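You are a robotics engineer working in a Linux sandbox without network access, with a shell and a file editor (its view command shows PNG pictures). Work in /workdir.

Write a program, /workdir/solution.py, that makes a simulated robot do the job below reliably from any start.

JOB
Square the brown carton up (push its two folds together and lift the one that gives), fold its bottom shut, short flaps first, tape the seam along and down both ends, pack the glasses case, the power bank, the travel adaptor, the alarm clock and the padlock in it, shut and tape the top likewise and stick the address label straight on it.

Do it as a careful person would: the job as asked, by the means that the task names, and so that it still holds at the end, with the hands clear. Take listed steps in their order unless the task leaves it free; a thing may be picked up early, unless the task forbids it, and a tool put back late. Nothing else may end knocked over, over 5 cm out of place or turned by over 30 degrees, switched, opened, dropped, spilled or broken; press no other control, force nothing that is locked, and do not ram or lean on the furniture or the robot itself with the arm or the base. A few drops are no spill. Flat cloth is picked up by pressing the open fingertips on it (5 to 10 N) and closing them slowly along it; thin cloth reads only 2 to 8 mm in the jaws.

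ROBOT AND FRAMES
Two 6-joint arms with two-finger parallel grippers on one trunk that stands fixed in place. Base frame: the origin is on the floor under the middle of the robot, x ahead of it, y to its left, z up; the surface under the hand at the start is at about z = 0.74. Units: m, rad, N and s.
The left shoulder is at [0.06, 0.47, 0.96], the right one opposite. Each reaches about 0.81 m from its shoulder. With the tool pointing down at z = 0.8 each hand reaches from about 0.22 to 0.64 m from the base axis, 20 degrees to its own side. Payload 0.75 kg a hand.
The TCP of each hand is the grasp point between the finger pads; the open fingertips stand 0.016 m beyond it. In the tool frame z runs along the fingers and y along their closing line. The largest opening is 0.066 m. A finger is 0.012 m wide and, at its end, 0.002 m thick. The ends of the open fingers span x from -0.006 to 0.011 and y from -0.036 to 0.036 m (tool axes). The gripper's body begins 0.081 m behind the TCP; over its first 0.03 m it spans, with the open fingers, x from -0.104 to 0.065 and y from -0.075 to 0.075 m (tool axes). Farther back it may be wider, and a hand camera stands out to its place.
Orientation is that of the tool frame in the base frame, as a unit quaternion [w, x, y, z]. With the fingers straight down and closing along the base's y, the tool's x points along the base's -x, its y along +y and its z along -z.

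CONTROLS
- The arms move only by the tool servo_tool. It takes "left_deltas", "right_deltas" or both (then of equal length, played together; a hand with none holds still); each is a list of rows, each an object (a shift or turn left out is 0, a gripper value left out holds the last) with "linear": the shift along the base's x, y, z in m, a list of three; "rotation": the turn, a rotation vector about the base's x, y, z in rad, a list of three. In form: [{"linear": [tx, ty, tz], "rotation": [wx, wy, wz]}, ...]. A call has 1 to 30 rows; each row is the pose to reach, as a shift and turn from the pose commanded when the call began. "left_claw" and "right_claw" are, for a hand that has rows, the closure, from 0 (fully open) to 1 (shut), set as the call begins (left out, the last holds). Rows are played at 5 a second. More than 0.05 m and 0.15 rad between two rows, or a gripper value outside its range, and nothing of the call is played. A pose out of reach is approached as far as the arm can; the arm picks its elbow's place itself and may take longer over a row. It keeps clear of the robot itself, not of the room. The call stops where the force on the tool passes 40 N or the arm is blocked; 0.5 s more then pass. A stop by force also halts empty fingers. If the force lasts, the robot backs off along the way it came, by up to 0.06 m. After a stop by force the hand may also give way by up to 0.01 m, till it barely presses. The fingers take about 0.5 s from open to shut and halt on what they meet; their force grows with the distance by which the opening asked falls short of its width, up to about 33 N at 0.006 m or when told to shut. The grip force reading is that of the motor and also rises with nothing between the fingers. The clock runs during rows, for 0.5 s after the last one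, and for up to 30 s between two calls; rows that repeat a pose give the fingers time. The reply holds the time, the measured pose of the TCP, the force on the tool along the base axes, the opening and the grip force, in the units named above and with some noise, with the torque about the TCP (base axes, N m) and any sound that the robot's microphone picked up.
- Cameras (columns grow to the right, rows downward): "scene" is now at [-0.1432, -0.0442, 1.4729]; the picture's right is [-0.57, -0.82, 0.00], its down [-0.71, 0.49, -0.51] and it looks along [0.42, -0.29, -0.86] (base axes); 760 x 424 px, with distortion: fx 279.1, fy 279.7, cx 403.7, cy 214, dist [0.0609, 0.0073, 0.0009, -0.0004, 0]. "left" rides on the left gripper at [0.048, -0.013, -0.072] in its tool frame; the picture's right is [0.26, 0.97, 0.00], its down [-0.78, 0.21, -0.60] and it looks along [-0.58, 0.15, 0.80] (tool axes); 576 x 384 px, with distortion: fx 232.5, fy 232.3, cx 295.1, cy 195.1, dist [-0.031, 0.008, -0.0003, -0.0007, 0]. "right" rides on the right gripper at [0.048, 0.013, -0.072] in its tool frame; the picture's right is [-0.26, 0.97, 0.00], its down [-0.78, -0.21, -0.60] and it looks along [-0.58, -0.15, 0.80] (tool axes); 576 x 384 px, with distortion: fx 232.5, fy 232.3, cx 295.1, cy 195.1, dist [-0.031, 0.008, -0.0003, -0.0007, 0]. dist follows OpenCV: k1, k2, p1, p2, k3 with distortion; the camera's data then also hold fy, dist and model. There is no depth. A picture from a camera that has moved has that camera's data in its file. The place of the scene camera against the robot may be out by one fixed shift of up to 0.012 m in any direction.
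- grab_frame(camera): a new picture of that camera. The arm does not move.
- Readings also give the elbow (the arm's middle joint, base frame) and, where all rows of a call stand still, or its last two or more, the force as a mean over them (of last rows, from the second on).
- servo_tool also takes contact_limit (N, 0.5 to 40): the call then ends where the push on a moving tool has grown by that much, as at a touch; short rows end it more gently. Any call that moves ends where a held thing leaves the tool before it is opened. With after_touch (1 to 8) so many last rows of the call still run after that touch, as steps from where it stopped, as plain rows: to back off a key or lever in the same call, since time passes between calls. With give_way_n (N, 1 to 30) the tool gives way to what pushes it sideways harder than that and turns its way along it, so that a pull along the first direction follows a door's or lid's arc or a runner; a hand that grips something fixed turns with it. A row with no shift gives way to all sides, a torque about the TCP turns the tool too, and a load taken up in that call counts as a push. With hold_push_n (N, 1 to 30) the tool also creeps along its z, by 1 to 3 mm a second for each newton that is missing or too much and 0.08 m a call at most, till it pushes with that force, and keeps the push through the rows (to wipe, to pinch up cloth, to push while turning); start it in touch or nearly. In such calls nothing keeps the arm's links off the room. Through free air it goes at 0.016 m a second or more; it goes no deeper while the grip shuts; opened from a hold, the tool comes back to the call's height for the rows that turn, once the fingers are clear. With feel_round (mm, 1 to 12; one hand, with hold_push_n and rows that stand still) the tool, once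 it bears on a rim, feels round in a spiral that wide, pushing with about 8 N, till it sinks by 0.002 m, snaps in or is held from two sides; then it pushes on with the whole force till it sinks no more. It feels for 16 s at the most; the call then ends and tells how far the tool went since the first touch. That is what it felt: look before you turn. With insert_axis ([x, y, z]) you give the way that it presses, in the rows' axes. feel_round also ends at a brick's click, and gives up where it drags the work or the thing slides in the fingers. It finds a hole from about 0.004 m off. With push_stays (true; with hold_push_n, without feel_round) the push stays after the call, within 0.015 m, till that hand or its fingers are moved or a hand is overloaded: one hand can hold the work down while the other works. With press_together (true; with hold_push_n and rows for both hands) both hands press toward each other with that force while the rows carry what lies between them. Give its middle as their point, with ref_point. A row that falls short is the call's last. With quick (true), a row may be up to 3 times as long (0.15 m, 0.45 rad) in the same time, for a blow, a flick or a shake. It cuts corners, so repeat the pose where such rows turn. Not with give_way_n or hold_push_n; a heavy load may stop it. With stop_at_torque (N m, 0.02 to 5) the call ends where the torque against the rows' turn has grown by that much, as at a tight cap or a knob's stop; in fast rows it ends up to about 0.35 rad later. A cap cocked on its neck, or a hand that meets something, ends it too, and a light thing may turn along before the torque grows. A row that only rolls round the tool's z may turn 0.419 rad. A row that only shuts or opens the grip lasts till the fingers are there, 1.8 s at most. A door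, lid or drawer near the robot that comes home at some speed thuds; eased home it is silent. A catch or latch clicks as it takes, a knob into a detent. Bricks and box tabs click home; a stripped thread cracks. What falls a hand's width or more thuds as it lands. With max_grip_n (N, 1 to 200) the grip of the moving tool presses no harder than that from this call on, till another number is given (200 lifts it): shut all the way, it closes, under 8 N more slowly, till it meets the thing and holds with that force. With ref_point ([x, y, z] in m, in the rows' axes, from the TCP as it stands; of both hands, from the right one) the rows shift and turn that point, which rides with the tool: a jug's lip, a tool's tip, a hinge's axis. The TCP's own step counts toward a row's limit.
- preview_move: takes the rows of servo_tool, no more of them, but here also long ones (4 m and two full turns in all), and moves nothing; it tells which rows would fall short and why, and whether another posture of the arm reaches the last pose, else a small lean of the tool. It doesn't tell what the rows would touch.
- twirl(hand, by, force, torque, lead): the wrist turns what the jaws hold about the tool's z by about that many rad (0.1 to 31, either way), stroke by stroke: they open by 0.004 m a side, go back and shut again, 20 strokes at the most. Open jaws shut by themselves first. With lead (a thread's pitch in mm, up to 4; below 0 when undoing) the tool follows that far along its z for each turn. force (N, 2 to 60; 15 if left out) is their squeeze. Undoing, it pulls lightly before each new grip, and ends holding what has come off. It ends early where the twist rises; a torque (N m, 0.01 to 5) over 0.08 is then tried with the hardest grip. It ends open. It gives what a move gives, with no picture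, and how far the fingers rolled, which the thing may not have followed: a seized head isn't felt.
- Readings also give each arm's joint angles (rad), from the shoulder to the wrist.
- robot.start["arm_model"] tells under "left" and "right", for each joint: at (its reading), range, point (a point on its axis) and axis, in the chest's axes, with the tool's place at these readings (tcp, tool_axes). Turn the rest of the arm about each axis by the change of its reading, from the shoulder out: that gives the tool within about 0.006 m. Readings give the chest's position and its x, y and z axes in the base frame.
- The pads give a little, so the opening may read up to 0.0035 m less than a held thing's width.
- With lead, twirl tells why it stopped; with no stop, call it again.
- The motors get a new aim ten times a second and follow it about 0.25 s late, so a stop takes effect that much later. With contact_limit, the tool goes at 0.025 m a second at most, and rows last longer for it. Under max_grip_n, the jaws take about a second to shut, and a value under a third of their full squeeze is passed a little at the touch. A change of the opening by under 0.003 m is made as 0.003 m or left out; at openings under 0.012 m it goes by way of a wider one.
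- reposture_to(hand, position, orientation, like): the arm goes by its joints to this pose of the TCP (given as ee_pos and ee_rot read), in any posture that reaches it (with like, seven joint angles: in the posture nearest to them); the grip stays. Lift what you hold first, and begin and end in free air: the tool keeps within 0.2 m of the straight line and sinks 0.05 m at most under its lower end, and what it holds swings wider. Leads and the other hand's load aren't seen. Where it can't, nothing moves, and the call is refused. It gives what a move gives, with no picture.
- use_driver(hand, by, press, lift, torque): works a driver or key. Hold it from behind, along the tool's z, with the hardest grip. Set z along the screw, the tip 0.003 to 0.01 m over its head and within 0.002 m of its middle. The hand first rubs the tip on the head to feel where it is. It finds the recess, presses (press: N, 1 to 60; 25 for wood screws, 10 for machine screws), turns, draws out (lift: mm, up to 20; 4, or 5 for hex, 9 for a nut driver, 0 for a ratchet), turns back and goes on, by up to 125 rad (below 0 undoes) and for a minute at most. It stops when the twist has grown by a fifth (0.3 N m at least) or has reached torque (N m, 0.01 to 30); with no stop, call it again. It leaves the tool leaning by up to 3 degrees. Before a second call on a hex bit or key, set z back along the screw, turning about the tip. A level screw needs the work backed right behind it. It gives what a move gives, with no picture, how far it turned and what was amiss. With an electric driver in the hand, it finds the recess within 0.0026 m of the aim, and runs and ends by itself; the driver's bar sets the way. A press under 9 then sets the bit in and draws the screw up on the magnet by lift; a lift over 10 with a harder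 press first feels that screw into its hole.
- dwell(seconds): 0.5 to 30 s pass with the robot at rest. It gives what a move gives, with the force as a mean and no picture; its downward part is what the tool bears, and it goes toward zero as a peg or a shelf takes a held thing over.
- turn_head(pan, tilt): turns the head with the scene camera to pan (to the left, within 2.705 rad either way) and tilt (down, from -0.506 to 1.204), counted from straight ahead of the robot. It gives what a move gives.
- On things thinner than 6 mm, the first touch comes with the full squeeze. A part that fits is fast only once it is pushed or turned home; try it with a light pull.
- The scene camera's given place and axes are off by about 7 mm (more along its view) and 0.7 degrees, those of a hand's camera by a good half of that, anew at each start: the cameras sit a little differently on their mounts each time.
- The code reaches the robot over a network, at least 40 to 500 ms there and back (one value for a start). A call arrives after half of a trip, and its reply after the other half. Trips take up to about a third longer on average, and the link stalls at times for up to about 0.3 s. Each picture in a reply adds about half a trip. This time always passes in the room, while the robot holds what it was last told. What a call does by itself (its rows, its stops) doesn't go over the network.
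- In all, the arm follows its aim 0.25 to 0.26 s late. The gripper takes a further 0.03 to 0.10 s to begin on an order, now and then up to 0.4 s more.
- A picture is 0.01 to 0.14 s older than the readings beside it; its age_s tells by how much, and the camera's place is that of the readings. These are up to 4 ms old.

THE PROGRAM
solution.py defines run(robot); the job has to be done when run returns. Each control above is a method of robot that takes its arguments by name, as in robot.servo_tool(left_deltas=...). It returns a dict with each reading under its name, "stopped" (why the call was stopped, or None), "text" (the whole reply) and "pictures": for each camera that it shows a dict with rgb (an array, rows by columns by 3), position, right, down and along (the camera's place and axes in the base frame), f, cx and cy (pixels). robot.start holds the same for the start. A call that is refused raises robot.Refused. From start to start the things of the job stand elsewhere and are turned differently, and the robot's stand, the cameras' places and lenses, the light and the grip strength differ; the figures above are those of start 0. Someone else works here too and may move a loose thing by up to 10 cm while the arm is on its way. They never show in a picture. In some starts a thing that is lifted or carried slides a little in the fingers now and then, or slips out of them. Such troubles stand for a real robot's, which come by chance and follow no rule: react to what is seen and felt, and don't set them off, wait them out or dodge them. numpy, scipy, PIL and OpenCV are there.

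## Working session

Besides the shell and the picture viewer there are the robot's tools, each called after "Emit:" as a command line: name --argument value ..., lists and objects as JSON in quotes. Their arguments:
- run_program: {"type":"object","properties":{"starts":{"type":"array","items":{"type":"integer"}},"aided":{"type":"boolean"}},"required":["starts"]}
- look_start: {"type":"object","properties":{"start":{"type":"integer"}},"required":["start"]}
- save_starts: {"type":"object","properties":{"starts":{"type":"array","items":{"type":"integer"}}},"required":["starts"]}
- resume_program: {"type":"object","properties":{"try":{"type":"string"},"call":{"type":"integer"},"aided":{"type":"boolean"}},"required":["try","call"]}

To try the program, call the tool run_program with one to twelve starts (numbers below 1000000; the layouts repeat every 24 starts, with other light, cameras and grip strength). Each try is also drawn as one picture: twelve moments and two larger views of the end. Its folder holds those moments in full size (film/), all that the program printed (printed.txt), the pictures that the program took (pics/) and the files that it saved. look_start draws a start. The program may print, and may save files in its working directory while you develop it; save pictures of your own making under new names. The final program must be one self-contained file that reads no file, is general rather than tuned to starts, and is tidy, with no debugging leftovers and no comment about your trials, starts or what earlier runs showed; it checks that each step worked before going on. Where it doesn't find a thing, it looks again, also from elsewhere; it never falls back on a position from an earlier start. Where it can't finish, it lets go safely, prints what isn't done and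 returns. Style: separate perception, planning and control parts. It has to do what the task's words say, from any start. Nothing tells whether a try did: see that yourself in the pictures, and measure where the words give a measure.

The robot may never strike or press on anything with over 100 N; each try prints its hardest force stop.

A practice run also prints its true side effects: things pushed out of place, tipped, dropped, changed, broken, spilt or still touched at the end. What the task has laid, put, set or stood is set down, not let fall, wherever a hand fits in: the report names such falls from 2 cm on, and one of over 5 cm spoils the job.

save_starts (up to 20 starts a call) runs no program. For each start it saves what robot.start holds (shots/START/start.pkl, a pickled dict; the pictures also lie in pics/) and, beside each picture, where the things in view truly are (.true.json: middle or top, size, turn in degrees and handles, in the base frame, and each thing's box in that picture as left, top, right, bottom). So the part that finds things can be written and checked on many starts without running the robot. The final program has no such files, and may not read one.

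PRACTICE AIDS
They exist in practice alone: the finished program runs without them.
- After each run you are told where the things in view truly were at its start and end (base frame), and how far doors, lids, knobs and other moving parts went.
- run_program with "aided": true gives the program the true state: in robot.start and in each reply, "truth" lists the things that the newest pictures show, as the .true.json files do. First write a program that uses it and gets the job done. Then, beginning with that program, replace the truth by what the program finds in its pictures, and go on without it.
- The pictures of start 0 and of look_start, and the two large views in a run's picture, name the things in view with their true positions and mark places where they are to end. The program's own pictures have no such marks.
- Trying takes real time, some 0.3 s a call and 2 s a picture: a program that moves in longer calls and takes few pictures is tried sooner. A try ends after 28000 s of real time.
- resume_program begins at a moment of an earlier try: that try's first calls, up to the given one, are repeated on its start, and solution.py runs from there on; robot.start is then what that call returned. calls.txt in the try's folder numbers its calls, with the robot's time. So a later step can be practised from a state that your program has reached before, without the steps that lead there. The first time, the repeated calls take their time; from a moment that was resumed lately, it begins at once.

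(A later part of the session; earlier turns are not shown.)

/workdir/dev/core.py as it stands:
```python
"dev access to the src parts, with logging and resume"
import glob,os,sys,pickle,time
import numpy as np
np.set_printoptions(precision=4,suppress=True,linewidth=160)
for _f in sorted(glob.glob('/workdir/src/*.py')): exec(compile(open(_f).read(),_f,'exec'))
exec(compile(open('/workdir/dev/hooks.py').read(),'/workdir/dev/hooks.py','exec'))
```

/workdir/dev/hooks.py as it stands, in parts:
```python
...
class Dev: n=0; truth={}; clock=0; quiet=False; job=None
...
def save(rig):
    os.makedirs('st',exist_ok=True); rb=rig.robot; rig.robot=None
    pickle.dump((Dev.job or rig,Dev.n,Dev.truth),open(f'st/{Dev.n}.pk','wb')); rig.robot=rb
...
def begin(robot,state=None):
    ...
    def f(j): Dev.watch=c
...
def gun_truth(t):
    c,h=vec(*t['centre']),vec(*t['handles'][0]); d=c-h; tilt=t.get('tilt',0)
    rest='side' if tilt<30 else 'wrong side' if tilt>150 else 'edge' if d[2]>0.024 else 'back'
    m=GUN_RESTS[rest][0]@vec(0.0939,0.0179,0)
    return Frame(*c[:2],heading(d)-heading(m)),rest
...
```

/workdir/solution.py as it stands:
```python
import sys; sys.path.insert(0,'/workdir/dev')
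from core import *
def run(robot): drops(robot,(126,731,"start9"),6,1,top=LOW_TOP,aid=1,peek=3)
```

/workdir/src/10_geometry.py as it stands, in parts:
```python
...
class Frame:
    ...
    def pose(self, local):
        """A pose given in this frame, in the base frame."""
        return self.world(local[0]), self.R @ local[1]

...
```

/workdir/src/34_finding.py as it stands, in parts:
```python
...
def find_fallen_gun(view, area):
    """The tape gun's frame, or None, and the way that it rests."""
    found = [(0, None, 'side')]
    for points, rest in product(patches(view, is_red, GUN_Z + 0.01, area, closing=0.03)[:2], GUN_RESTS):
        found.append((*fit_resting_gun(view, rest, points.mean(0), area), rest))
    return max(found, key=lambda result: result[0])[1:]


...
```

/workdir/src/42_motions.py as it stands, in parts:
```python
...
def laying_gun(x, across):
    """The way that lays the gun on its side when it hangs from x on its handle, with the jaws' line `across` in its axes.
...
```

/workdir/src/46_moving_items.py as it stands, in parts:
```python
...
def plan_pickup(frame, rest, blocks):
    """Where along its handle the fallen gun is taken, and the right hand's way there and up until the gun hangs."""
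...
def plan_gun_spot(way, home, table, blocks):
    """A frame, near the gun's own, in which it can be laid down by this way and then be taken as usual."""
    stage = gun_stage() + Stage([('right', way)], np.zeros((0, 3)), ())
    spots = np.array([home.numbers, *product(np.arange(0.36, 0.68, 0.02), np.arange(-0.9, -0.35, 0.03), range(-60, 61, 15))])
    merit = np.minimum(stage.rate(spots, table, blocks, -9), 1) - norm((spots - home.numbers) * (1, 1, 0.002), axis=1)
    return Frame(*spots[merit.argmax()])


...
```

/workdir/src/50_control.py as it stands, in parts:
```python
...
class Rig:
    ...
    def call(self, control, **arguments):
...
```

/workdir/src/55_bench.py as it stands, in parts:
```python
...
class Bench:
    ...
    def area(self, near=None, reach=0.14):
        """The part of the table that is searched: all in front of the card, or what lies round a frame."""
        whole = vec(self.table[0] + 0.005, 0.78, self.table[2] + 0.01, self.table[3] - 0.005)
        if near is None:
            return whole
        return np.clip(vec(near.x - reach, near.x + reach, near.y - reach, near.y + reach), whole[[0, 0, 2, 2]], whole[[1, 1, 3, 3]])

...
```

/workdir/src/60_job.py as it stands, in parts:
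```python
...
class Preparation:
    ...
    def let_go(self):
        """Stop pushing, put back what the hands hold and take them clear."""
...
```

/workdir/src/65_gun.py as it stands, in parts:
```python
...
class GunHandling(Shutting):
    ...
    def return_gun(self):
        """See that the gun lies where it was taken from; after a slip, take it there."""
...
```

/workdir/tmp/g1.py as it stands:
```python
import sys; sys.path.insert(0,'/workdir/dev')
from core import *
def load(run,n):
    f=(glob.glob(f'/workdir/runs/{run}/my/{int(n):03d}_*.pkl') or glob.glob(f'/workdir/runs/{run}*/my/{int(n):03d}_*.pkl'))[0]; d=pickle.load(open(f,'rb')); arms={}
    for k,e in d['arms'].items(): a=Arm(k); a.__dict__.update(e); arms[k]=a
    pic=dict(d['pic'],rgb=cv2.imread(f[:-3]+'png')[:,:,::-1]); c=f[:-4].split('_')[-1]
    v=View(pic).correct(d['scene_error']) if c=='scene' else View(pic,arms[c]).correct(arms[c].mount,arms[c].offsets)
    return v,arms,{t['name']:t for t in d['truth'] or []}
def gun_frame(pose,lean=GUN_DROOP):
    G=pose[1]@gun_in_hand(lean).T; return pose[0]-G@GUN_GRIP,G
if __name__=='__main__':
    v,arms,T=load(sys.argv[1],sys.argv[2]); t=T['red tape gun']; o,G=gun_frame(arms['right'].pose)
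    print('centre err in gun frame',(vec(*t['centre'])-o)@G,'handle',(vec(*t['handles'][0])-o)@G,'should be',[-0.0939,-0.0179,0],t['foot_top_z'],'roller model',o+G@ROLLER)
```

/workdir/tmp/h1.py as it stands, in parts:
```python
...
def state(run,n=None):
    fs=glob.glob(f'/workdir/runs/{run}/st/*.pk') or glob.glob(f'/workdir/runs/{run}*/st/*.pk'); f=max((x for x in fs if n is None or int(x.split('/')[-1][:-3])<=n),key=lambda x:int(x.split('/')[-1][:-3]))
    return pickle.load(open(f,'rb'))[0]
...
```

View /workdir/tmp/v.png

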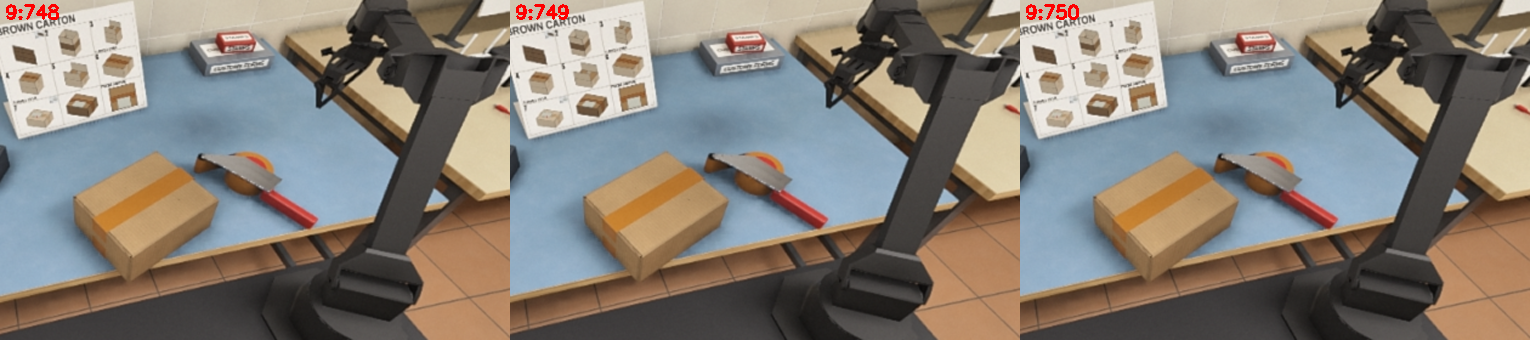

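```bash
cd /workdir; for f in $(grep -l "held thing left" runs/1[01]*/log.txt runs/12[0-3]*/log.txt runs/12[67]*/log.txt); do grep -B2 ">> .*right hand.*held thing left" $f | grep -A2 "op=0.02[0-3]" | grep -v "^--" | sed -E 's/ e=.*op/ op/; s/\(right hand.*//' | tr '\n' ' ' | sed "s#^#$(echo $f | cut -d/ -f2) #"; echo; done | grep -v "^$" | cut -c1-230; grep -n "held" runs/119_start27/printed.txt | head -3
```

```text
118_start18 [285 t=717] r p=[ 0.56  -0.685  0.82 ] op=0.0217 [286 t=720] r p=[ 0.524 -0.632  0.9  ] op=0.0    >> 286 stopped in row 8  
4:tape_shut: stopped in row 18 (right hand): the held thing left the tool; the commanded pose is now the measured one
```

```bash
cd /workdir; cat >> dev/hooks.py <<'E'
def _gunlog(f):
    def g(s,*a,**k):
        try: return f(s,*a,**k)
        finally:
            if getattr(Dev,'gunwatch',0):
                s.call('grab_frame',camera='scene'); t=Dev.truth.get('red tape gun')
                if t and t['n']==Dev.n: print('  GT',Dev.n,t['centre'],'h',t['handles'][0],'tilt',t.get('tilt'),'tcp',s.right.pose[0].round(3),'op',s.right.opening)
    return g
Rig.move=_gunlog(Rig.move); Rig.grip=_gunlog(Rig.grip)
def recover(robot,state,tries=1,watch=1):
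    import traceback
    j=begin(robot,state); j.__class__=Labelling; Dev.job=j
    try:
        j.let_go(); Dev.gunwatch=watch
        for k in range(tries):
            try: j.return_gun(); break
            except Trouble as e: print('return_gun:',e); Dev.gunwatch=0; j.let_go()
        print('DONE',Dev.n); save(j.rig)
    except Exception: print('FAILED',Dev.n,''.join(traceback.format_exc().splitlines(True)[-12:]))
E
cat > dev/do <<'E'
#!/bin/bash
printf "import sys; sys.path.insert(0,'/workdir/dev')\nfrom core import *\ndef run(robot): $1(robot,$2)\n" > /workdir/solution.py
E
chmod +x dev/do; dev/do recover '(133,750,"start9")'
python3 - <<'E'
import sys; sys.path.insert(0,'/workdir/tmp')
from g1 import *; from h1 import state
j=state('133_start9',750); v,_,T=load('133_start9',750); v.table_colour=j.bench.tints['scene']; f,rest=find_fallen_gun(v,j.bench.area()); print(f,rest,gun_truth(T['red tape gun']))
blocks=j.bench.blocks('gun','gun handle'); t=time.time(); x,way=plan_pickup(f,rest,blocks); print(x,[w[0].round(2) for w in way[::3]],way[2][1].round(2),time.time()-t)
w=laying_gun(x,way[2][1][:,1]@f.R@GUN_RESTS[rest][0]); print(plan_gun_spot(w,j.gun_home,j.bench.table,blocks),j.gun_home,w[0][1].round(2))
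E
```

```text
(0.4313, -0.5820, 27.2) wrong side ((0.4420, -0.5800, 30.0), 'wrong side')
-0.09 [array([ 0.34, -0.61,  0.83]), array([ 0.34, -0.61,  0.79]), array([ 0.34, -0.61,  0.87]), array([ 0.34, -0.62,  0.95]), array([ 0.34, -0.62,  1.02])] [[ 0.89  0.46 -0.  ]
 [ 0.46 -0.89 -0.  ]
 [-0.    0.   -1.  ]] 1.625230073928833
(0.5000, -0.6600, -15.0) (0.5404, -0.6813, -19.8) [[-0.82  0.    0.57]
 [ 0.    1.    0.  ]
 [-0.57  0.   -0.82]]
```

Emit:
resume_program --try "133_start9" --call 750 --aided true

```text
start 9: the program ran to its end; ended at 1753 s after 37 calls; force stops 0; side effects: none; picture: runs/134_start9/film.png
truly, at the start (base frame, m): glasses case middle [0.418, 0.102, 0.757], turned 3.0 degrees; brown carton inside top [0.482, -0.251, 0.841], turned -99.0 degrees; power bank middle [0.432, 0.015, 0.751], turned 7.0 degrees; travel adaptor middle [0.361, -0.066, 0.759], turned -38.0 degrees; alarm clock middle [0.463, 0.228, 0.752], turned -124.0 degrees; padlock middle [0.541, 0.021, 0.749], turned 174.0 degrees; address label middle [0.652, 0.112, 0.815], turned -121.0 degrees; brown carton left bottom flap middle [0.435, -0.216, 0.749], turned to 0.0 degrees (shut 90.0, open 0.0); brown carton front bottom flap middle [0.427, -0.243, 0.742], turned to 0.0 degrees (shut 90.0, open 0.0); brown carton left wall middle [0.528, -0.231, 0.749], turned to 2.0 degrees (shut 90.0, open 0.0); brown carton back bottom flap middle [0.397, -0.436, 0.752], turned to 0.0 degrees (shut 90.0, open 0.0); brown carton right bottom flap middle [0.397, -0.463, 0.745], turned to -0.0 degrees (shut 90.0, open 0.0); brown carton back wall middle [0.494, -0.45, 0.752], turned to 178.0 degrees (shut 90.0, open 0.0); brown carton left top flap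 middle [0.62, -0.245, 0.749], turned to 0.0 degrees (shut 90.0, open 0.0); brown carton front top flap middle [0.62, -0.273, 0.742], turned to 0.0 degrees (shut 90.0, open 0.0); label feeder middle [0.668, 0.103, 0.777], turned -121.0 degrees
truly, at the end (base frame, m): address label middle [0.652, 0.112, 0.815], turned -121.0 degrees; brown carton back top flap middle [0.36, -0.282, 0.838], turned to 90.1 degrees (shut 90.0, open 0.0)
truly, parts that move: brown carton left bottom flap turns from 90 (shut) to 0 (open) degrees: 0 at the start, 0 to 0 on the way, 0 at the end; brown carton front bottom flap turns from 90 (shut) to 0 (open) degrees: 0 at the start, 0 to 0 on the way, 0 at the end; brown carton left wall turns from 90 (shut) to 0 (open) degrees: 2 at the start, 2 to 90.2 on the way, 90.2 at the end; brown carton back bottom flap turns from 90 (shut) to 0 (open) degrees: 0 at the start, 0 to 0 on the way, 0 at the end; brown carton right bottom flap turns from 90 (shut) to 0 (open) degrees: -0 at the start, -0 to -0 on the way, -0 at the end; brown carton back wall turns from 90 (shut) to 0 (open) degrees: 178 at the start, 89.8 to 178 on the way, 89.8 at the end; brown carton left top flap turns from 90 (shut) to 0 (open) degrees: 0 at the start, 0 to 90 on the way, 90 at the end; brown carton front top flap turns from 90 (shut) to 0 (open) degrees: 0 at the start, 0 to 90.2 on the way, 90.2 at the end
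```

```bash
cd /workdir; d=$(ls runs | tail -1); echo $d; grep -vE "^\[" runs/$d/log.txt | cut -c1-140 | head -50
```

```text
134_start9
GUN 762 None (0.4310, -0.5829, 27.0) wrong side | T (0.4420, -0.5800, 30.0) wrong side 0.767 0.761 176 
GUN 766 right (0.4318, -0.5819, 29.4) wrong side | T (0.4420, -0.5800, 30.0) wrong side 0.767 0.761 176 
  GT 769 [0.442, -0.58, 0.767] h [0.353, -0.611, 0.761] tilt 176 tcp [ 0.342 -0.614  0.765] op 0.0658
  GT 771 [0.442, -0.579, 0.767] h [0.351, -0.606, 0.761] tilt 176 tcp [ 0.342 -0.613  0.764] op 0.0223
  GT 773 [0.359, -0.625, 0.915] h [0.349, -0.61, 1.008] tilt 91 tcp [ 0.339 -0.62   1.024] op 0.022
  GT 775 [0.359, -0.626, 0.915] h [0.349, -0.611, 1.009] tilt 91 tcp [ 0.339 -0.62   1.025] op 0.0217
  GT 780 [0.524, -0.661, 0.772] h [0.43, -0.654, 0.764] tilt 5 tcp [ 0.415 -0.657  0.773] op 0.022
  GT 782 [0.522, -0.664, 0.769] h [0.428, -0.656, 0.769] tilt 0 tcp [ 0.413 -0.654  0.768] op 0.0377
  GT 784 [0.522, -0.664, 0.769] h [0.428, -0.656, 0.769] tilt 0 tcp [ 0.392 -0.649  0.821] op 0.0377
GUN 787 None (0.5147, -0.6690, 344.2) side | T (0.5220, -0.6640, -15.7) side 0.769 0.769 0 old
DONE 787
```

```bash
cd /workdir && ls && wc -l src/*.py && df -h . | tail -1 && cat dev/build && cat dev/do && cat dev/drops
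```

```text
dev
pics
runs
shots
solution.py
src
start0
tmp
    29 src/00_head.py
   143 src/10_geometry.py
   141 src/20_arm.py
   114 src/25_things.py
   309 src/30_camera.py
    61 src/32_calibration.py
   219 src/34_finding.py
   113 src/40_route.py
   257 src/42_motions.py
   251 src/44_sites.py
   191 src/46_moving_items.py
   231 src/50_control.py
   123 src/55_bench.py
   261 src/60_job.py
   149 src/62_erecting.py
   141 src/64_shutting.py
    84 src/65_gun.py
   103 src/66_taping.py
    85 src/68_packing.py
    69 src/70_labelling.py
    31 src/90_run.py
  3105 total
/dev/vda        252G   30G   52G  37% /
#!/bin/bash
# dev/build : the final program ; dev/build dev : the dev script
cd /workdir
if [ "$1" = dev ]; then printf "import sys; sys.path.insert(0,'/workdir/dev')\nfrom core import *\ndef run(robot): whole(robot${2:+,$2})\n" > solution.py
else python3 - <<'P'
import glob
open('solution.py','w').write('\n\n\n'.join(open(f).read().strip('\n') for f in sorted(glob.glob('src/*.py')))+'\n')
P
fi
#!/bin/bash
printf "import sys; sys.path.insert(0,'/workdir/dev')\nfrom core import *\ndef run(robot): $1(robot,$2)\n" > /workdir/solution.py
#!/bin/bash
printf "import sys; sys.path.insert(0,'/workdir/dev')\nfrom core import *\ndef run(robot): drops(robot,$1)\n" > /workdir/solution.py
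```

```bash
cd /workdir && wc dev/core.py && cat dev/core.py | head -220; cat src/90_run.py; cat src/00_head.py
```

```text
  6  23 340 dev/core.py
"dev access to the src parts, with logging and resume"
import glob,os,sys,pickle,time
import numpy as np
np.set_printoptions(precision=4,suppress=True,linewidth=160)
for _f in sorted(glob.glob('/workdir/src/*.py')): exec(compile(open(_f).read(),_f,'exec'))
exec(compile(open('/workdir/dev/hooks.py').read(),'/workdir/dev/hooks.py','exec'))
# ======================================================================== the job as a whole

def job_steps(job):
    return (('find the things', job.look_round),
            ('calibrate', job.calibrate),
            ('make room', job.make_room),
            ('slide the flat carton into reach', job.slide_flat),
            ('square the carton up', job.square),
            ('stand it up', job.stand_up),
            ('fold the bottom', job.fold_flaps, HIGH_TOP, 'shut bottom'),
            ('tape the bottom', job.tape_shut, HIGH_TOP, 'tape bottom'),
            ('check the tape gun', job.return_gun),
            ('turn the carton over', job.turn_over),
            ('pack the items', job.pack),
            ('fold the top', job.fold_flaps, LOW_TOP, 'shut top'),
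            ('tape the top', job.tape_shut, LOW_TOP, 'tape top'),
            ('stick the label on', job.stick_label),
            ('put the tape gun back', job.return_gun))


def run(robot):
    job = Labelling(robot)
    steps = job_steps(job)
    for number, (_, *step) in enumerate(steps):
        try:
            job.attempt(*step)
        except Exception:
            job.give_up()
            print('Not done: ' + ', '.join(what for what, *_ in steps[number:]))
            return
    print('Done.')
"""Erect, pack, tape and label a carton with two arms.

Parts, in order: geometry, arm model, perception, planning, control, the job's steps.
Lengths are in m, forces in N; angles are in degrees, except joint angles and rotation vectors (rad).
"""
from collections import namedtuple
from contextlib import suppress
from functools import partial
from itertools import product

import cv2
import numpy as np
from scipy.ndimage import minimum_filter
from scipy.sparse.csgraph import dijkstra
from scipy.spatial import ConvexHull, KDTree
from scipy.spatial.transform import Rotation

SIDES = ('left', 'right')
TABLE_Z = 0.74


class Trouble(Exception):
    """A step did not go as it should."""


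class Failure(Exception):
    """A step cannot be done; trying it again is of no use."""
```

```bash
cd /workdir && wc dev/hooks.py && cut -c1-220 dev/hooks.py | head -170
```

```text
  216   737 11228 dev/hooks.py
import os,sys,glob,pickle,time
class Dev: n=0; truth={}; clock=0; quiet=False; job=None
_call=Rig.call
def _logged(s,control,**a):
    Dev.n+=1; r=_call(s,control,**a); Dev.clock=r.get('clock',Dev.clock)
    for t in r.get('truth',[]): Dev.truth[t['name']]=dict(t,n=Dev.n)
    if control in('servo_tool','reposture_to'):
        for k in SIDES:
            if k+'_deltas' in a or a.get('hand')==k:
                h=s.arms[k]; p,R=h.pose; dp,dR=h.aim
                print(f"[{Dev.n} t={Dev.clock:.0f}] {k[0]} p={p.round(3)} e={((p-dp)*1000).round().astype(int)} re={deg(rotvec_of(R@dR.T)).round().astype(int)} f={np.round(r[k+'_wrist_force']).astype(int)} op={h.opening}
    for l in r['text'].split('\n'):
        if l.startswith(('heard','stopped')) or 'leant' in l or 'out of reach' in l: print('   >>',Dev.n,l[:150])
    if control=='grab_frame':
        c=a['camera']; os.makedirs('my',exist_ok=True); p=r['pictures'][c]; name=f'my/{Dev.n:03d}_{c}'; cv2.imwrite(name+'.png',p['rgb'][:,:,::-1])
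        pickle.dump({'pic':{k:v for k,v in p.items() if k!='rgb'},'truth':r.get('truth'),'arms':{k:dict(s.arms[k].__dict__) for k in SIDES},'scene_error':s.scene_error},open(name+'.pkl','wb'))
    return r
Rig.call=_logged
def save(rig):
    os.makedirs('st',exist_ok=True); rb=rig.robot; rig.robot=None
    pickle.dump((Dev.job or rig,Dev.n,Dev.truth),open(f'st/{Dev.n}.pk','wb')); rig.robot=rb
def _saving(f):
    def g(s,*a,**k):
        try: return f(s,*a,**k)
        finally: save(s)
    return g
for _n in('play','reposture','wait'): setattr(Rig,_n,_saving(getattr(Rig,_n)))
def flaps(*only):
    out=[]; o2=[]
    for n,t in Dev.truth.items():
        if t['n']!=Dev.n: continue
        if 'now' in t:
            if abs(t['now'])>0.5: out.append(f"{n.replace('brown carton ','').replace(' flap','').replace(' wall','').replace(' bottom','B').replace(' top','T')}={t['now']:g}")
        elif n=='brown carton' or any(o in n for o in only) or ('tape' in n and 'gun' not in n): o2.append(f"{n.split()[-1]} {t.get('centre',t.get('top'))} yaw {t.get('yaw')} tilt {t.get('tilt')}")
    print('    T',' '.join(sorted(out)),'|','; '.join(o2))
def see(rig,c='scene',*only):
    rig.call('grab_frame',camera=c); flaps(*only); save(rig)
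def begin(robot,state=None):
    sys.stdout=open('log.txt','w',buffering=1); rig=Rig(robot)
    if state:
        f=glob.glob(f"/workdir/runs/{state[0]:03d}_*{state[2] if len(state)>2 else str()}/st/{state[1]}.pk*")[0]; d=pickle.load(open(f,'rb'))
        if f.endswith('pk'):
            o,Dev.n,Dev.truth=d; getattr(o,'rig',o).robot=robot; return o
        Dev.n,Dev.truth=d['n'],d['truth']
        for k,h in rig.arms.items(): e=d[k]; h.offsets=e['off']; h.commanded=e['cp'],e['cR']; h.posture=e['dq']; h.direction=e['dir']; h.reading=e['q']; h.read_position=e['rp']; h.opening=e['open']
        rig.right.mount=np.r_[rad([-0.41,-0.37,0.13]),0.0047,0.0001,-0.0033]; rig.left.mount=np.r_[rad([-0.14,-0.25,0.33]),0,-0.0003,0.0044]
    return rig
def errs(j):
    o=[]
    for k,f in j.bench.places.items():
        t=Dev.truth.get({'label':'address label','carton':'brown carton left wall','gun':'tape gun'}.get(k,k))
        if t and f and k!='carton':
            c=f.moved(w=0.0135*(k=='padlock')); o.append(f"{k.split()[-1][:4]} {((c.origin-t['centre'])[:2]*1000).round().astype(int)} {wrap(f.yaw-t['yaw'],90):.0f}")
    print('ERR',Dev.n,'; '.join(o))
_solve=Calibration.solve
def _s(s):
    r=_solve(s); print('CAL share',round(r,2)); return r
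Calibration.solve=_s
_plan_move=plan_move
def plan_move(name,*a):
    c=_plan_move(name,*a); print('MOVE',name,c and (c.side,c.hold,c.spot)); return c
def ctruth():
    T=Dev.truth; o={}
    for k,t in T.items():
        if 'now' in t and t['n']>=Dev.n-1: o[k.replace('brown carton ','').replace(' flap','').replace(' wall','').replace(' bottom','B').replace(' top','T')]=t['now']
    t=T.get('brown carton'); s=f"{t['centre']} yaw {t['yaw']+90:.1f} tilt {t.get('tilt')}" if t and t['n']>=Dev.n-1 else ''
    return s+' '+' '.join(f'{k}={v:g}' for k,v in o.items() if abs(v)>0.5)
_fc=Bench.fit_carton
def _fit(s,*a,**k):
    r=_fc(s,*a,**k); print('FIT',Dev.n,s.places['carton'],np.round(r,1),'| T',ctruth()); return r
Bench.fit_carton=_fit
def steps(robot,cls,todo,state=None):
    import traceback
    j=begin(robot,state)
    if state: j.__class__=cls
    else: j=cls(robot)
    Dev.job=j
    try:
        for s in todo:
            print('STEP',getattr(s,'__name__',s),Dev.n); save(j.rig)
            if isinstance(s,str): j.attempt(getattr(j,s))
            else: s(j)
        print('DONE',Dev.n); save(j.rig)
    except Exception: print('FAILED',Dev.n,''.join(traceback.format_exc().splitlines(True)[-12:]))
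Dev.watch=None
def _watching(f):
    def g(s,*a,**k):
        r=f(s,*a,**k)
        if Dev.watch:
            for c in Dev.watch: s.call('grab_frame',camera=c)
            print('  T',ctruth())
        return r
    return g
Rig.move=_watching(Rig.move); Rig.wait=_watching(Rig.wait)
def watch(*c):
    def f(j): Dev.watch=c
    return f
def fin(j): Dev.watch=None; j.withdraw(); j.rig.call('grab_frame',camera='scene'); print('  T',ctruth())

def gtruth(j):
    T=Dev.truth; t=T.get('red tape gun'); b=T.get('brown carton inside') 
    if not t or t['n']!=Dev.n or not j.rig.right.taken: return ''
    p,R=j.rig.right.pose; G=R@gun_in_hand(GUN_DROOP).T
    c=vec(*t['centre']); a=unit(c-vec(*t['handles'][0])); Gt=spin(np.cross(unit(G@vec(0.0939,0.0179,0)),a))@G; rt=c+Gt@ROLLER
    F=Frame(*b['top'][:2],wrap(b['yaw']+90,180)) if b and b['n']==Dev.n else j.carton
    return f"roller {(F.local(rt)*1000).round()} box {F} z {b['top'][2] if b else 0} {'' if b and b['n']==Dev.n else 'old'}"
_w2=Rig.move
def _mv(s,*a,**k):
    r=_w2(s,*a,**k)
    if Dev.watch and Dev.job.rig.right.taken and Dev.job.rig.right.taken[0]=='gun': print('  G',gtruth(Dev.job))
    return r
Rig.move=_mv

def whole(robot,state=None,first=0,last=99,extra={}):
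    "the whole job, or steps first..last after a resume"
    import traceback
    j=begin(robot,state)
    if state: j.__class__=Labelling
    else: j=Labelling(robot)
    Dev.job=j; t0=time.process_time()
    try:
        for k,(what,*step) in list(enumerate(job_steps(j)))[first:last+1]:
            print('STEP',k,what,Dev.n,'t=%.0f cpu=%.0f'%(Dev.clock,time.process_time()-t0)); save(j.rig); Dev.watch=extra.get(k)
            j.attempt(*step)
        print('DONE',Dev.n,'t=%.0f cpu=%.0f'%(Dev.clock,time.process_time()-t0)); save(j.rig)
    except Exception: print('FAILED',Dev.n,''.join(traceback.format_exc().splitlines(True)[-12:]))

_lg=Preparation.let_go
def _let(s):
    import traceback
    e=sys.exc_info()
    if e[0]: print('WHERE',Dev.n,e[0].__name__,' '.join(f'{f.name}:{f.lineno}' for f in traceback.extract_tb(e[2]) if '/src/' in f.filename))
    return _lg(s)
Preparation.let_go=_let
_si=Taping.sight
def _sight(s,top):
    r=_si(s,top); print('SIGHT',s.carton,((r.frame.origin-s.carton.origin)@s.carton.R*1000).round()[:2],round((r.top-top)*1000)); return r
Taping.sight=_sight
_st=Taping.stick
def _stick(s,line,place,tries):
    n=Dev.n; r=_st(s,line,place,tries)
    if Dev.n-n>1 or r is None: print('STUCK',round(place[0],3),round(place[1],3),f'x{Dev.n-n}','' if r else 'NO')
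    return r
Taping.stick=_stick
_fb=Taping.find_bare
def _bare(s,top):
    r=_fb(s,top); print('BARE',r); return r
Taping.find_bare=_bare
_pp=plan_push
def plan_push(name,f,*a):
    r=_pp(name,f,*a); print('PUSH',Dev.n,name,f,round(a[-1]-0.4,1),r and (r[0],(r[1][2][0]-r[1][1][0]).round(3))); return r
Bench.gun_rest='side'
def gun_truth(t):
    c,h=vec(*t['centre']),vec(*t['handles'][0]); d=c-h; tilt=t.get('tilt',0)
    rest='side' if tilt<30 else 'wrong side' if tilt>150 else 'edge' if d[2]>0.024 else 'back'
    m=GUN_RESTS[rest][0]@vec(0.0939,0.0179,0)
    return Frame(*c[:2],heading(d)-heading(m)),rest
_rf=Bench.refind
def _refind(s,name,view):
    r=_rf(s,name,view)
    t=Dev.truth.get('red tape gun')
    if name=='gun' and t: 
        f,rest=gun_truth(t); print('GUN',Dev.n,view.side,r,s.gun_rest,'| T',f,rest,t['centre'][2],t['handles'][0][2],t.get('tilt'),'' if t['n']==Dev.n else 'old')
        if getattr(Dev,'gun_aid',0) and t['n']==Dev.n and (rest!=s.gun_rest or r is None or r.gap(f)[0]>0.03 or r.gap(f)[1]>15):
            r,s.gun_rest=place([view],resting_gun(rest,gun_solids()),f,is_gun,reaches=(14,8,4,2))[0],rest; print('GUN fixed',r)
    return r
Bench.refind=_refind
def drops(robot,state,count=6,seed=0,top=HIGH_TOP,watch=None,aid=0,peek=0):
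    "let the gun go at random points of its way, and recover"
    import traceback
```

```bash
cd /workdir && dev/build dev && cat solution.py && python3 -c "
for s in (2013,2014,2019,2020,2021,2022,2023,2002,2003,2007): print(s,s%24,end='; ')"
```

```text
import sys; sys.path.insert(0,'/workdir/dev')
from core import *
def run(robot): whole(robot)
2013 21; 2014 22; 2019 3; 2020 4; 2021 5; 2022 6; 2023 7; 2002 10; 2003 11; 2007 15; 
```

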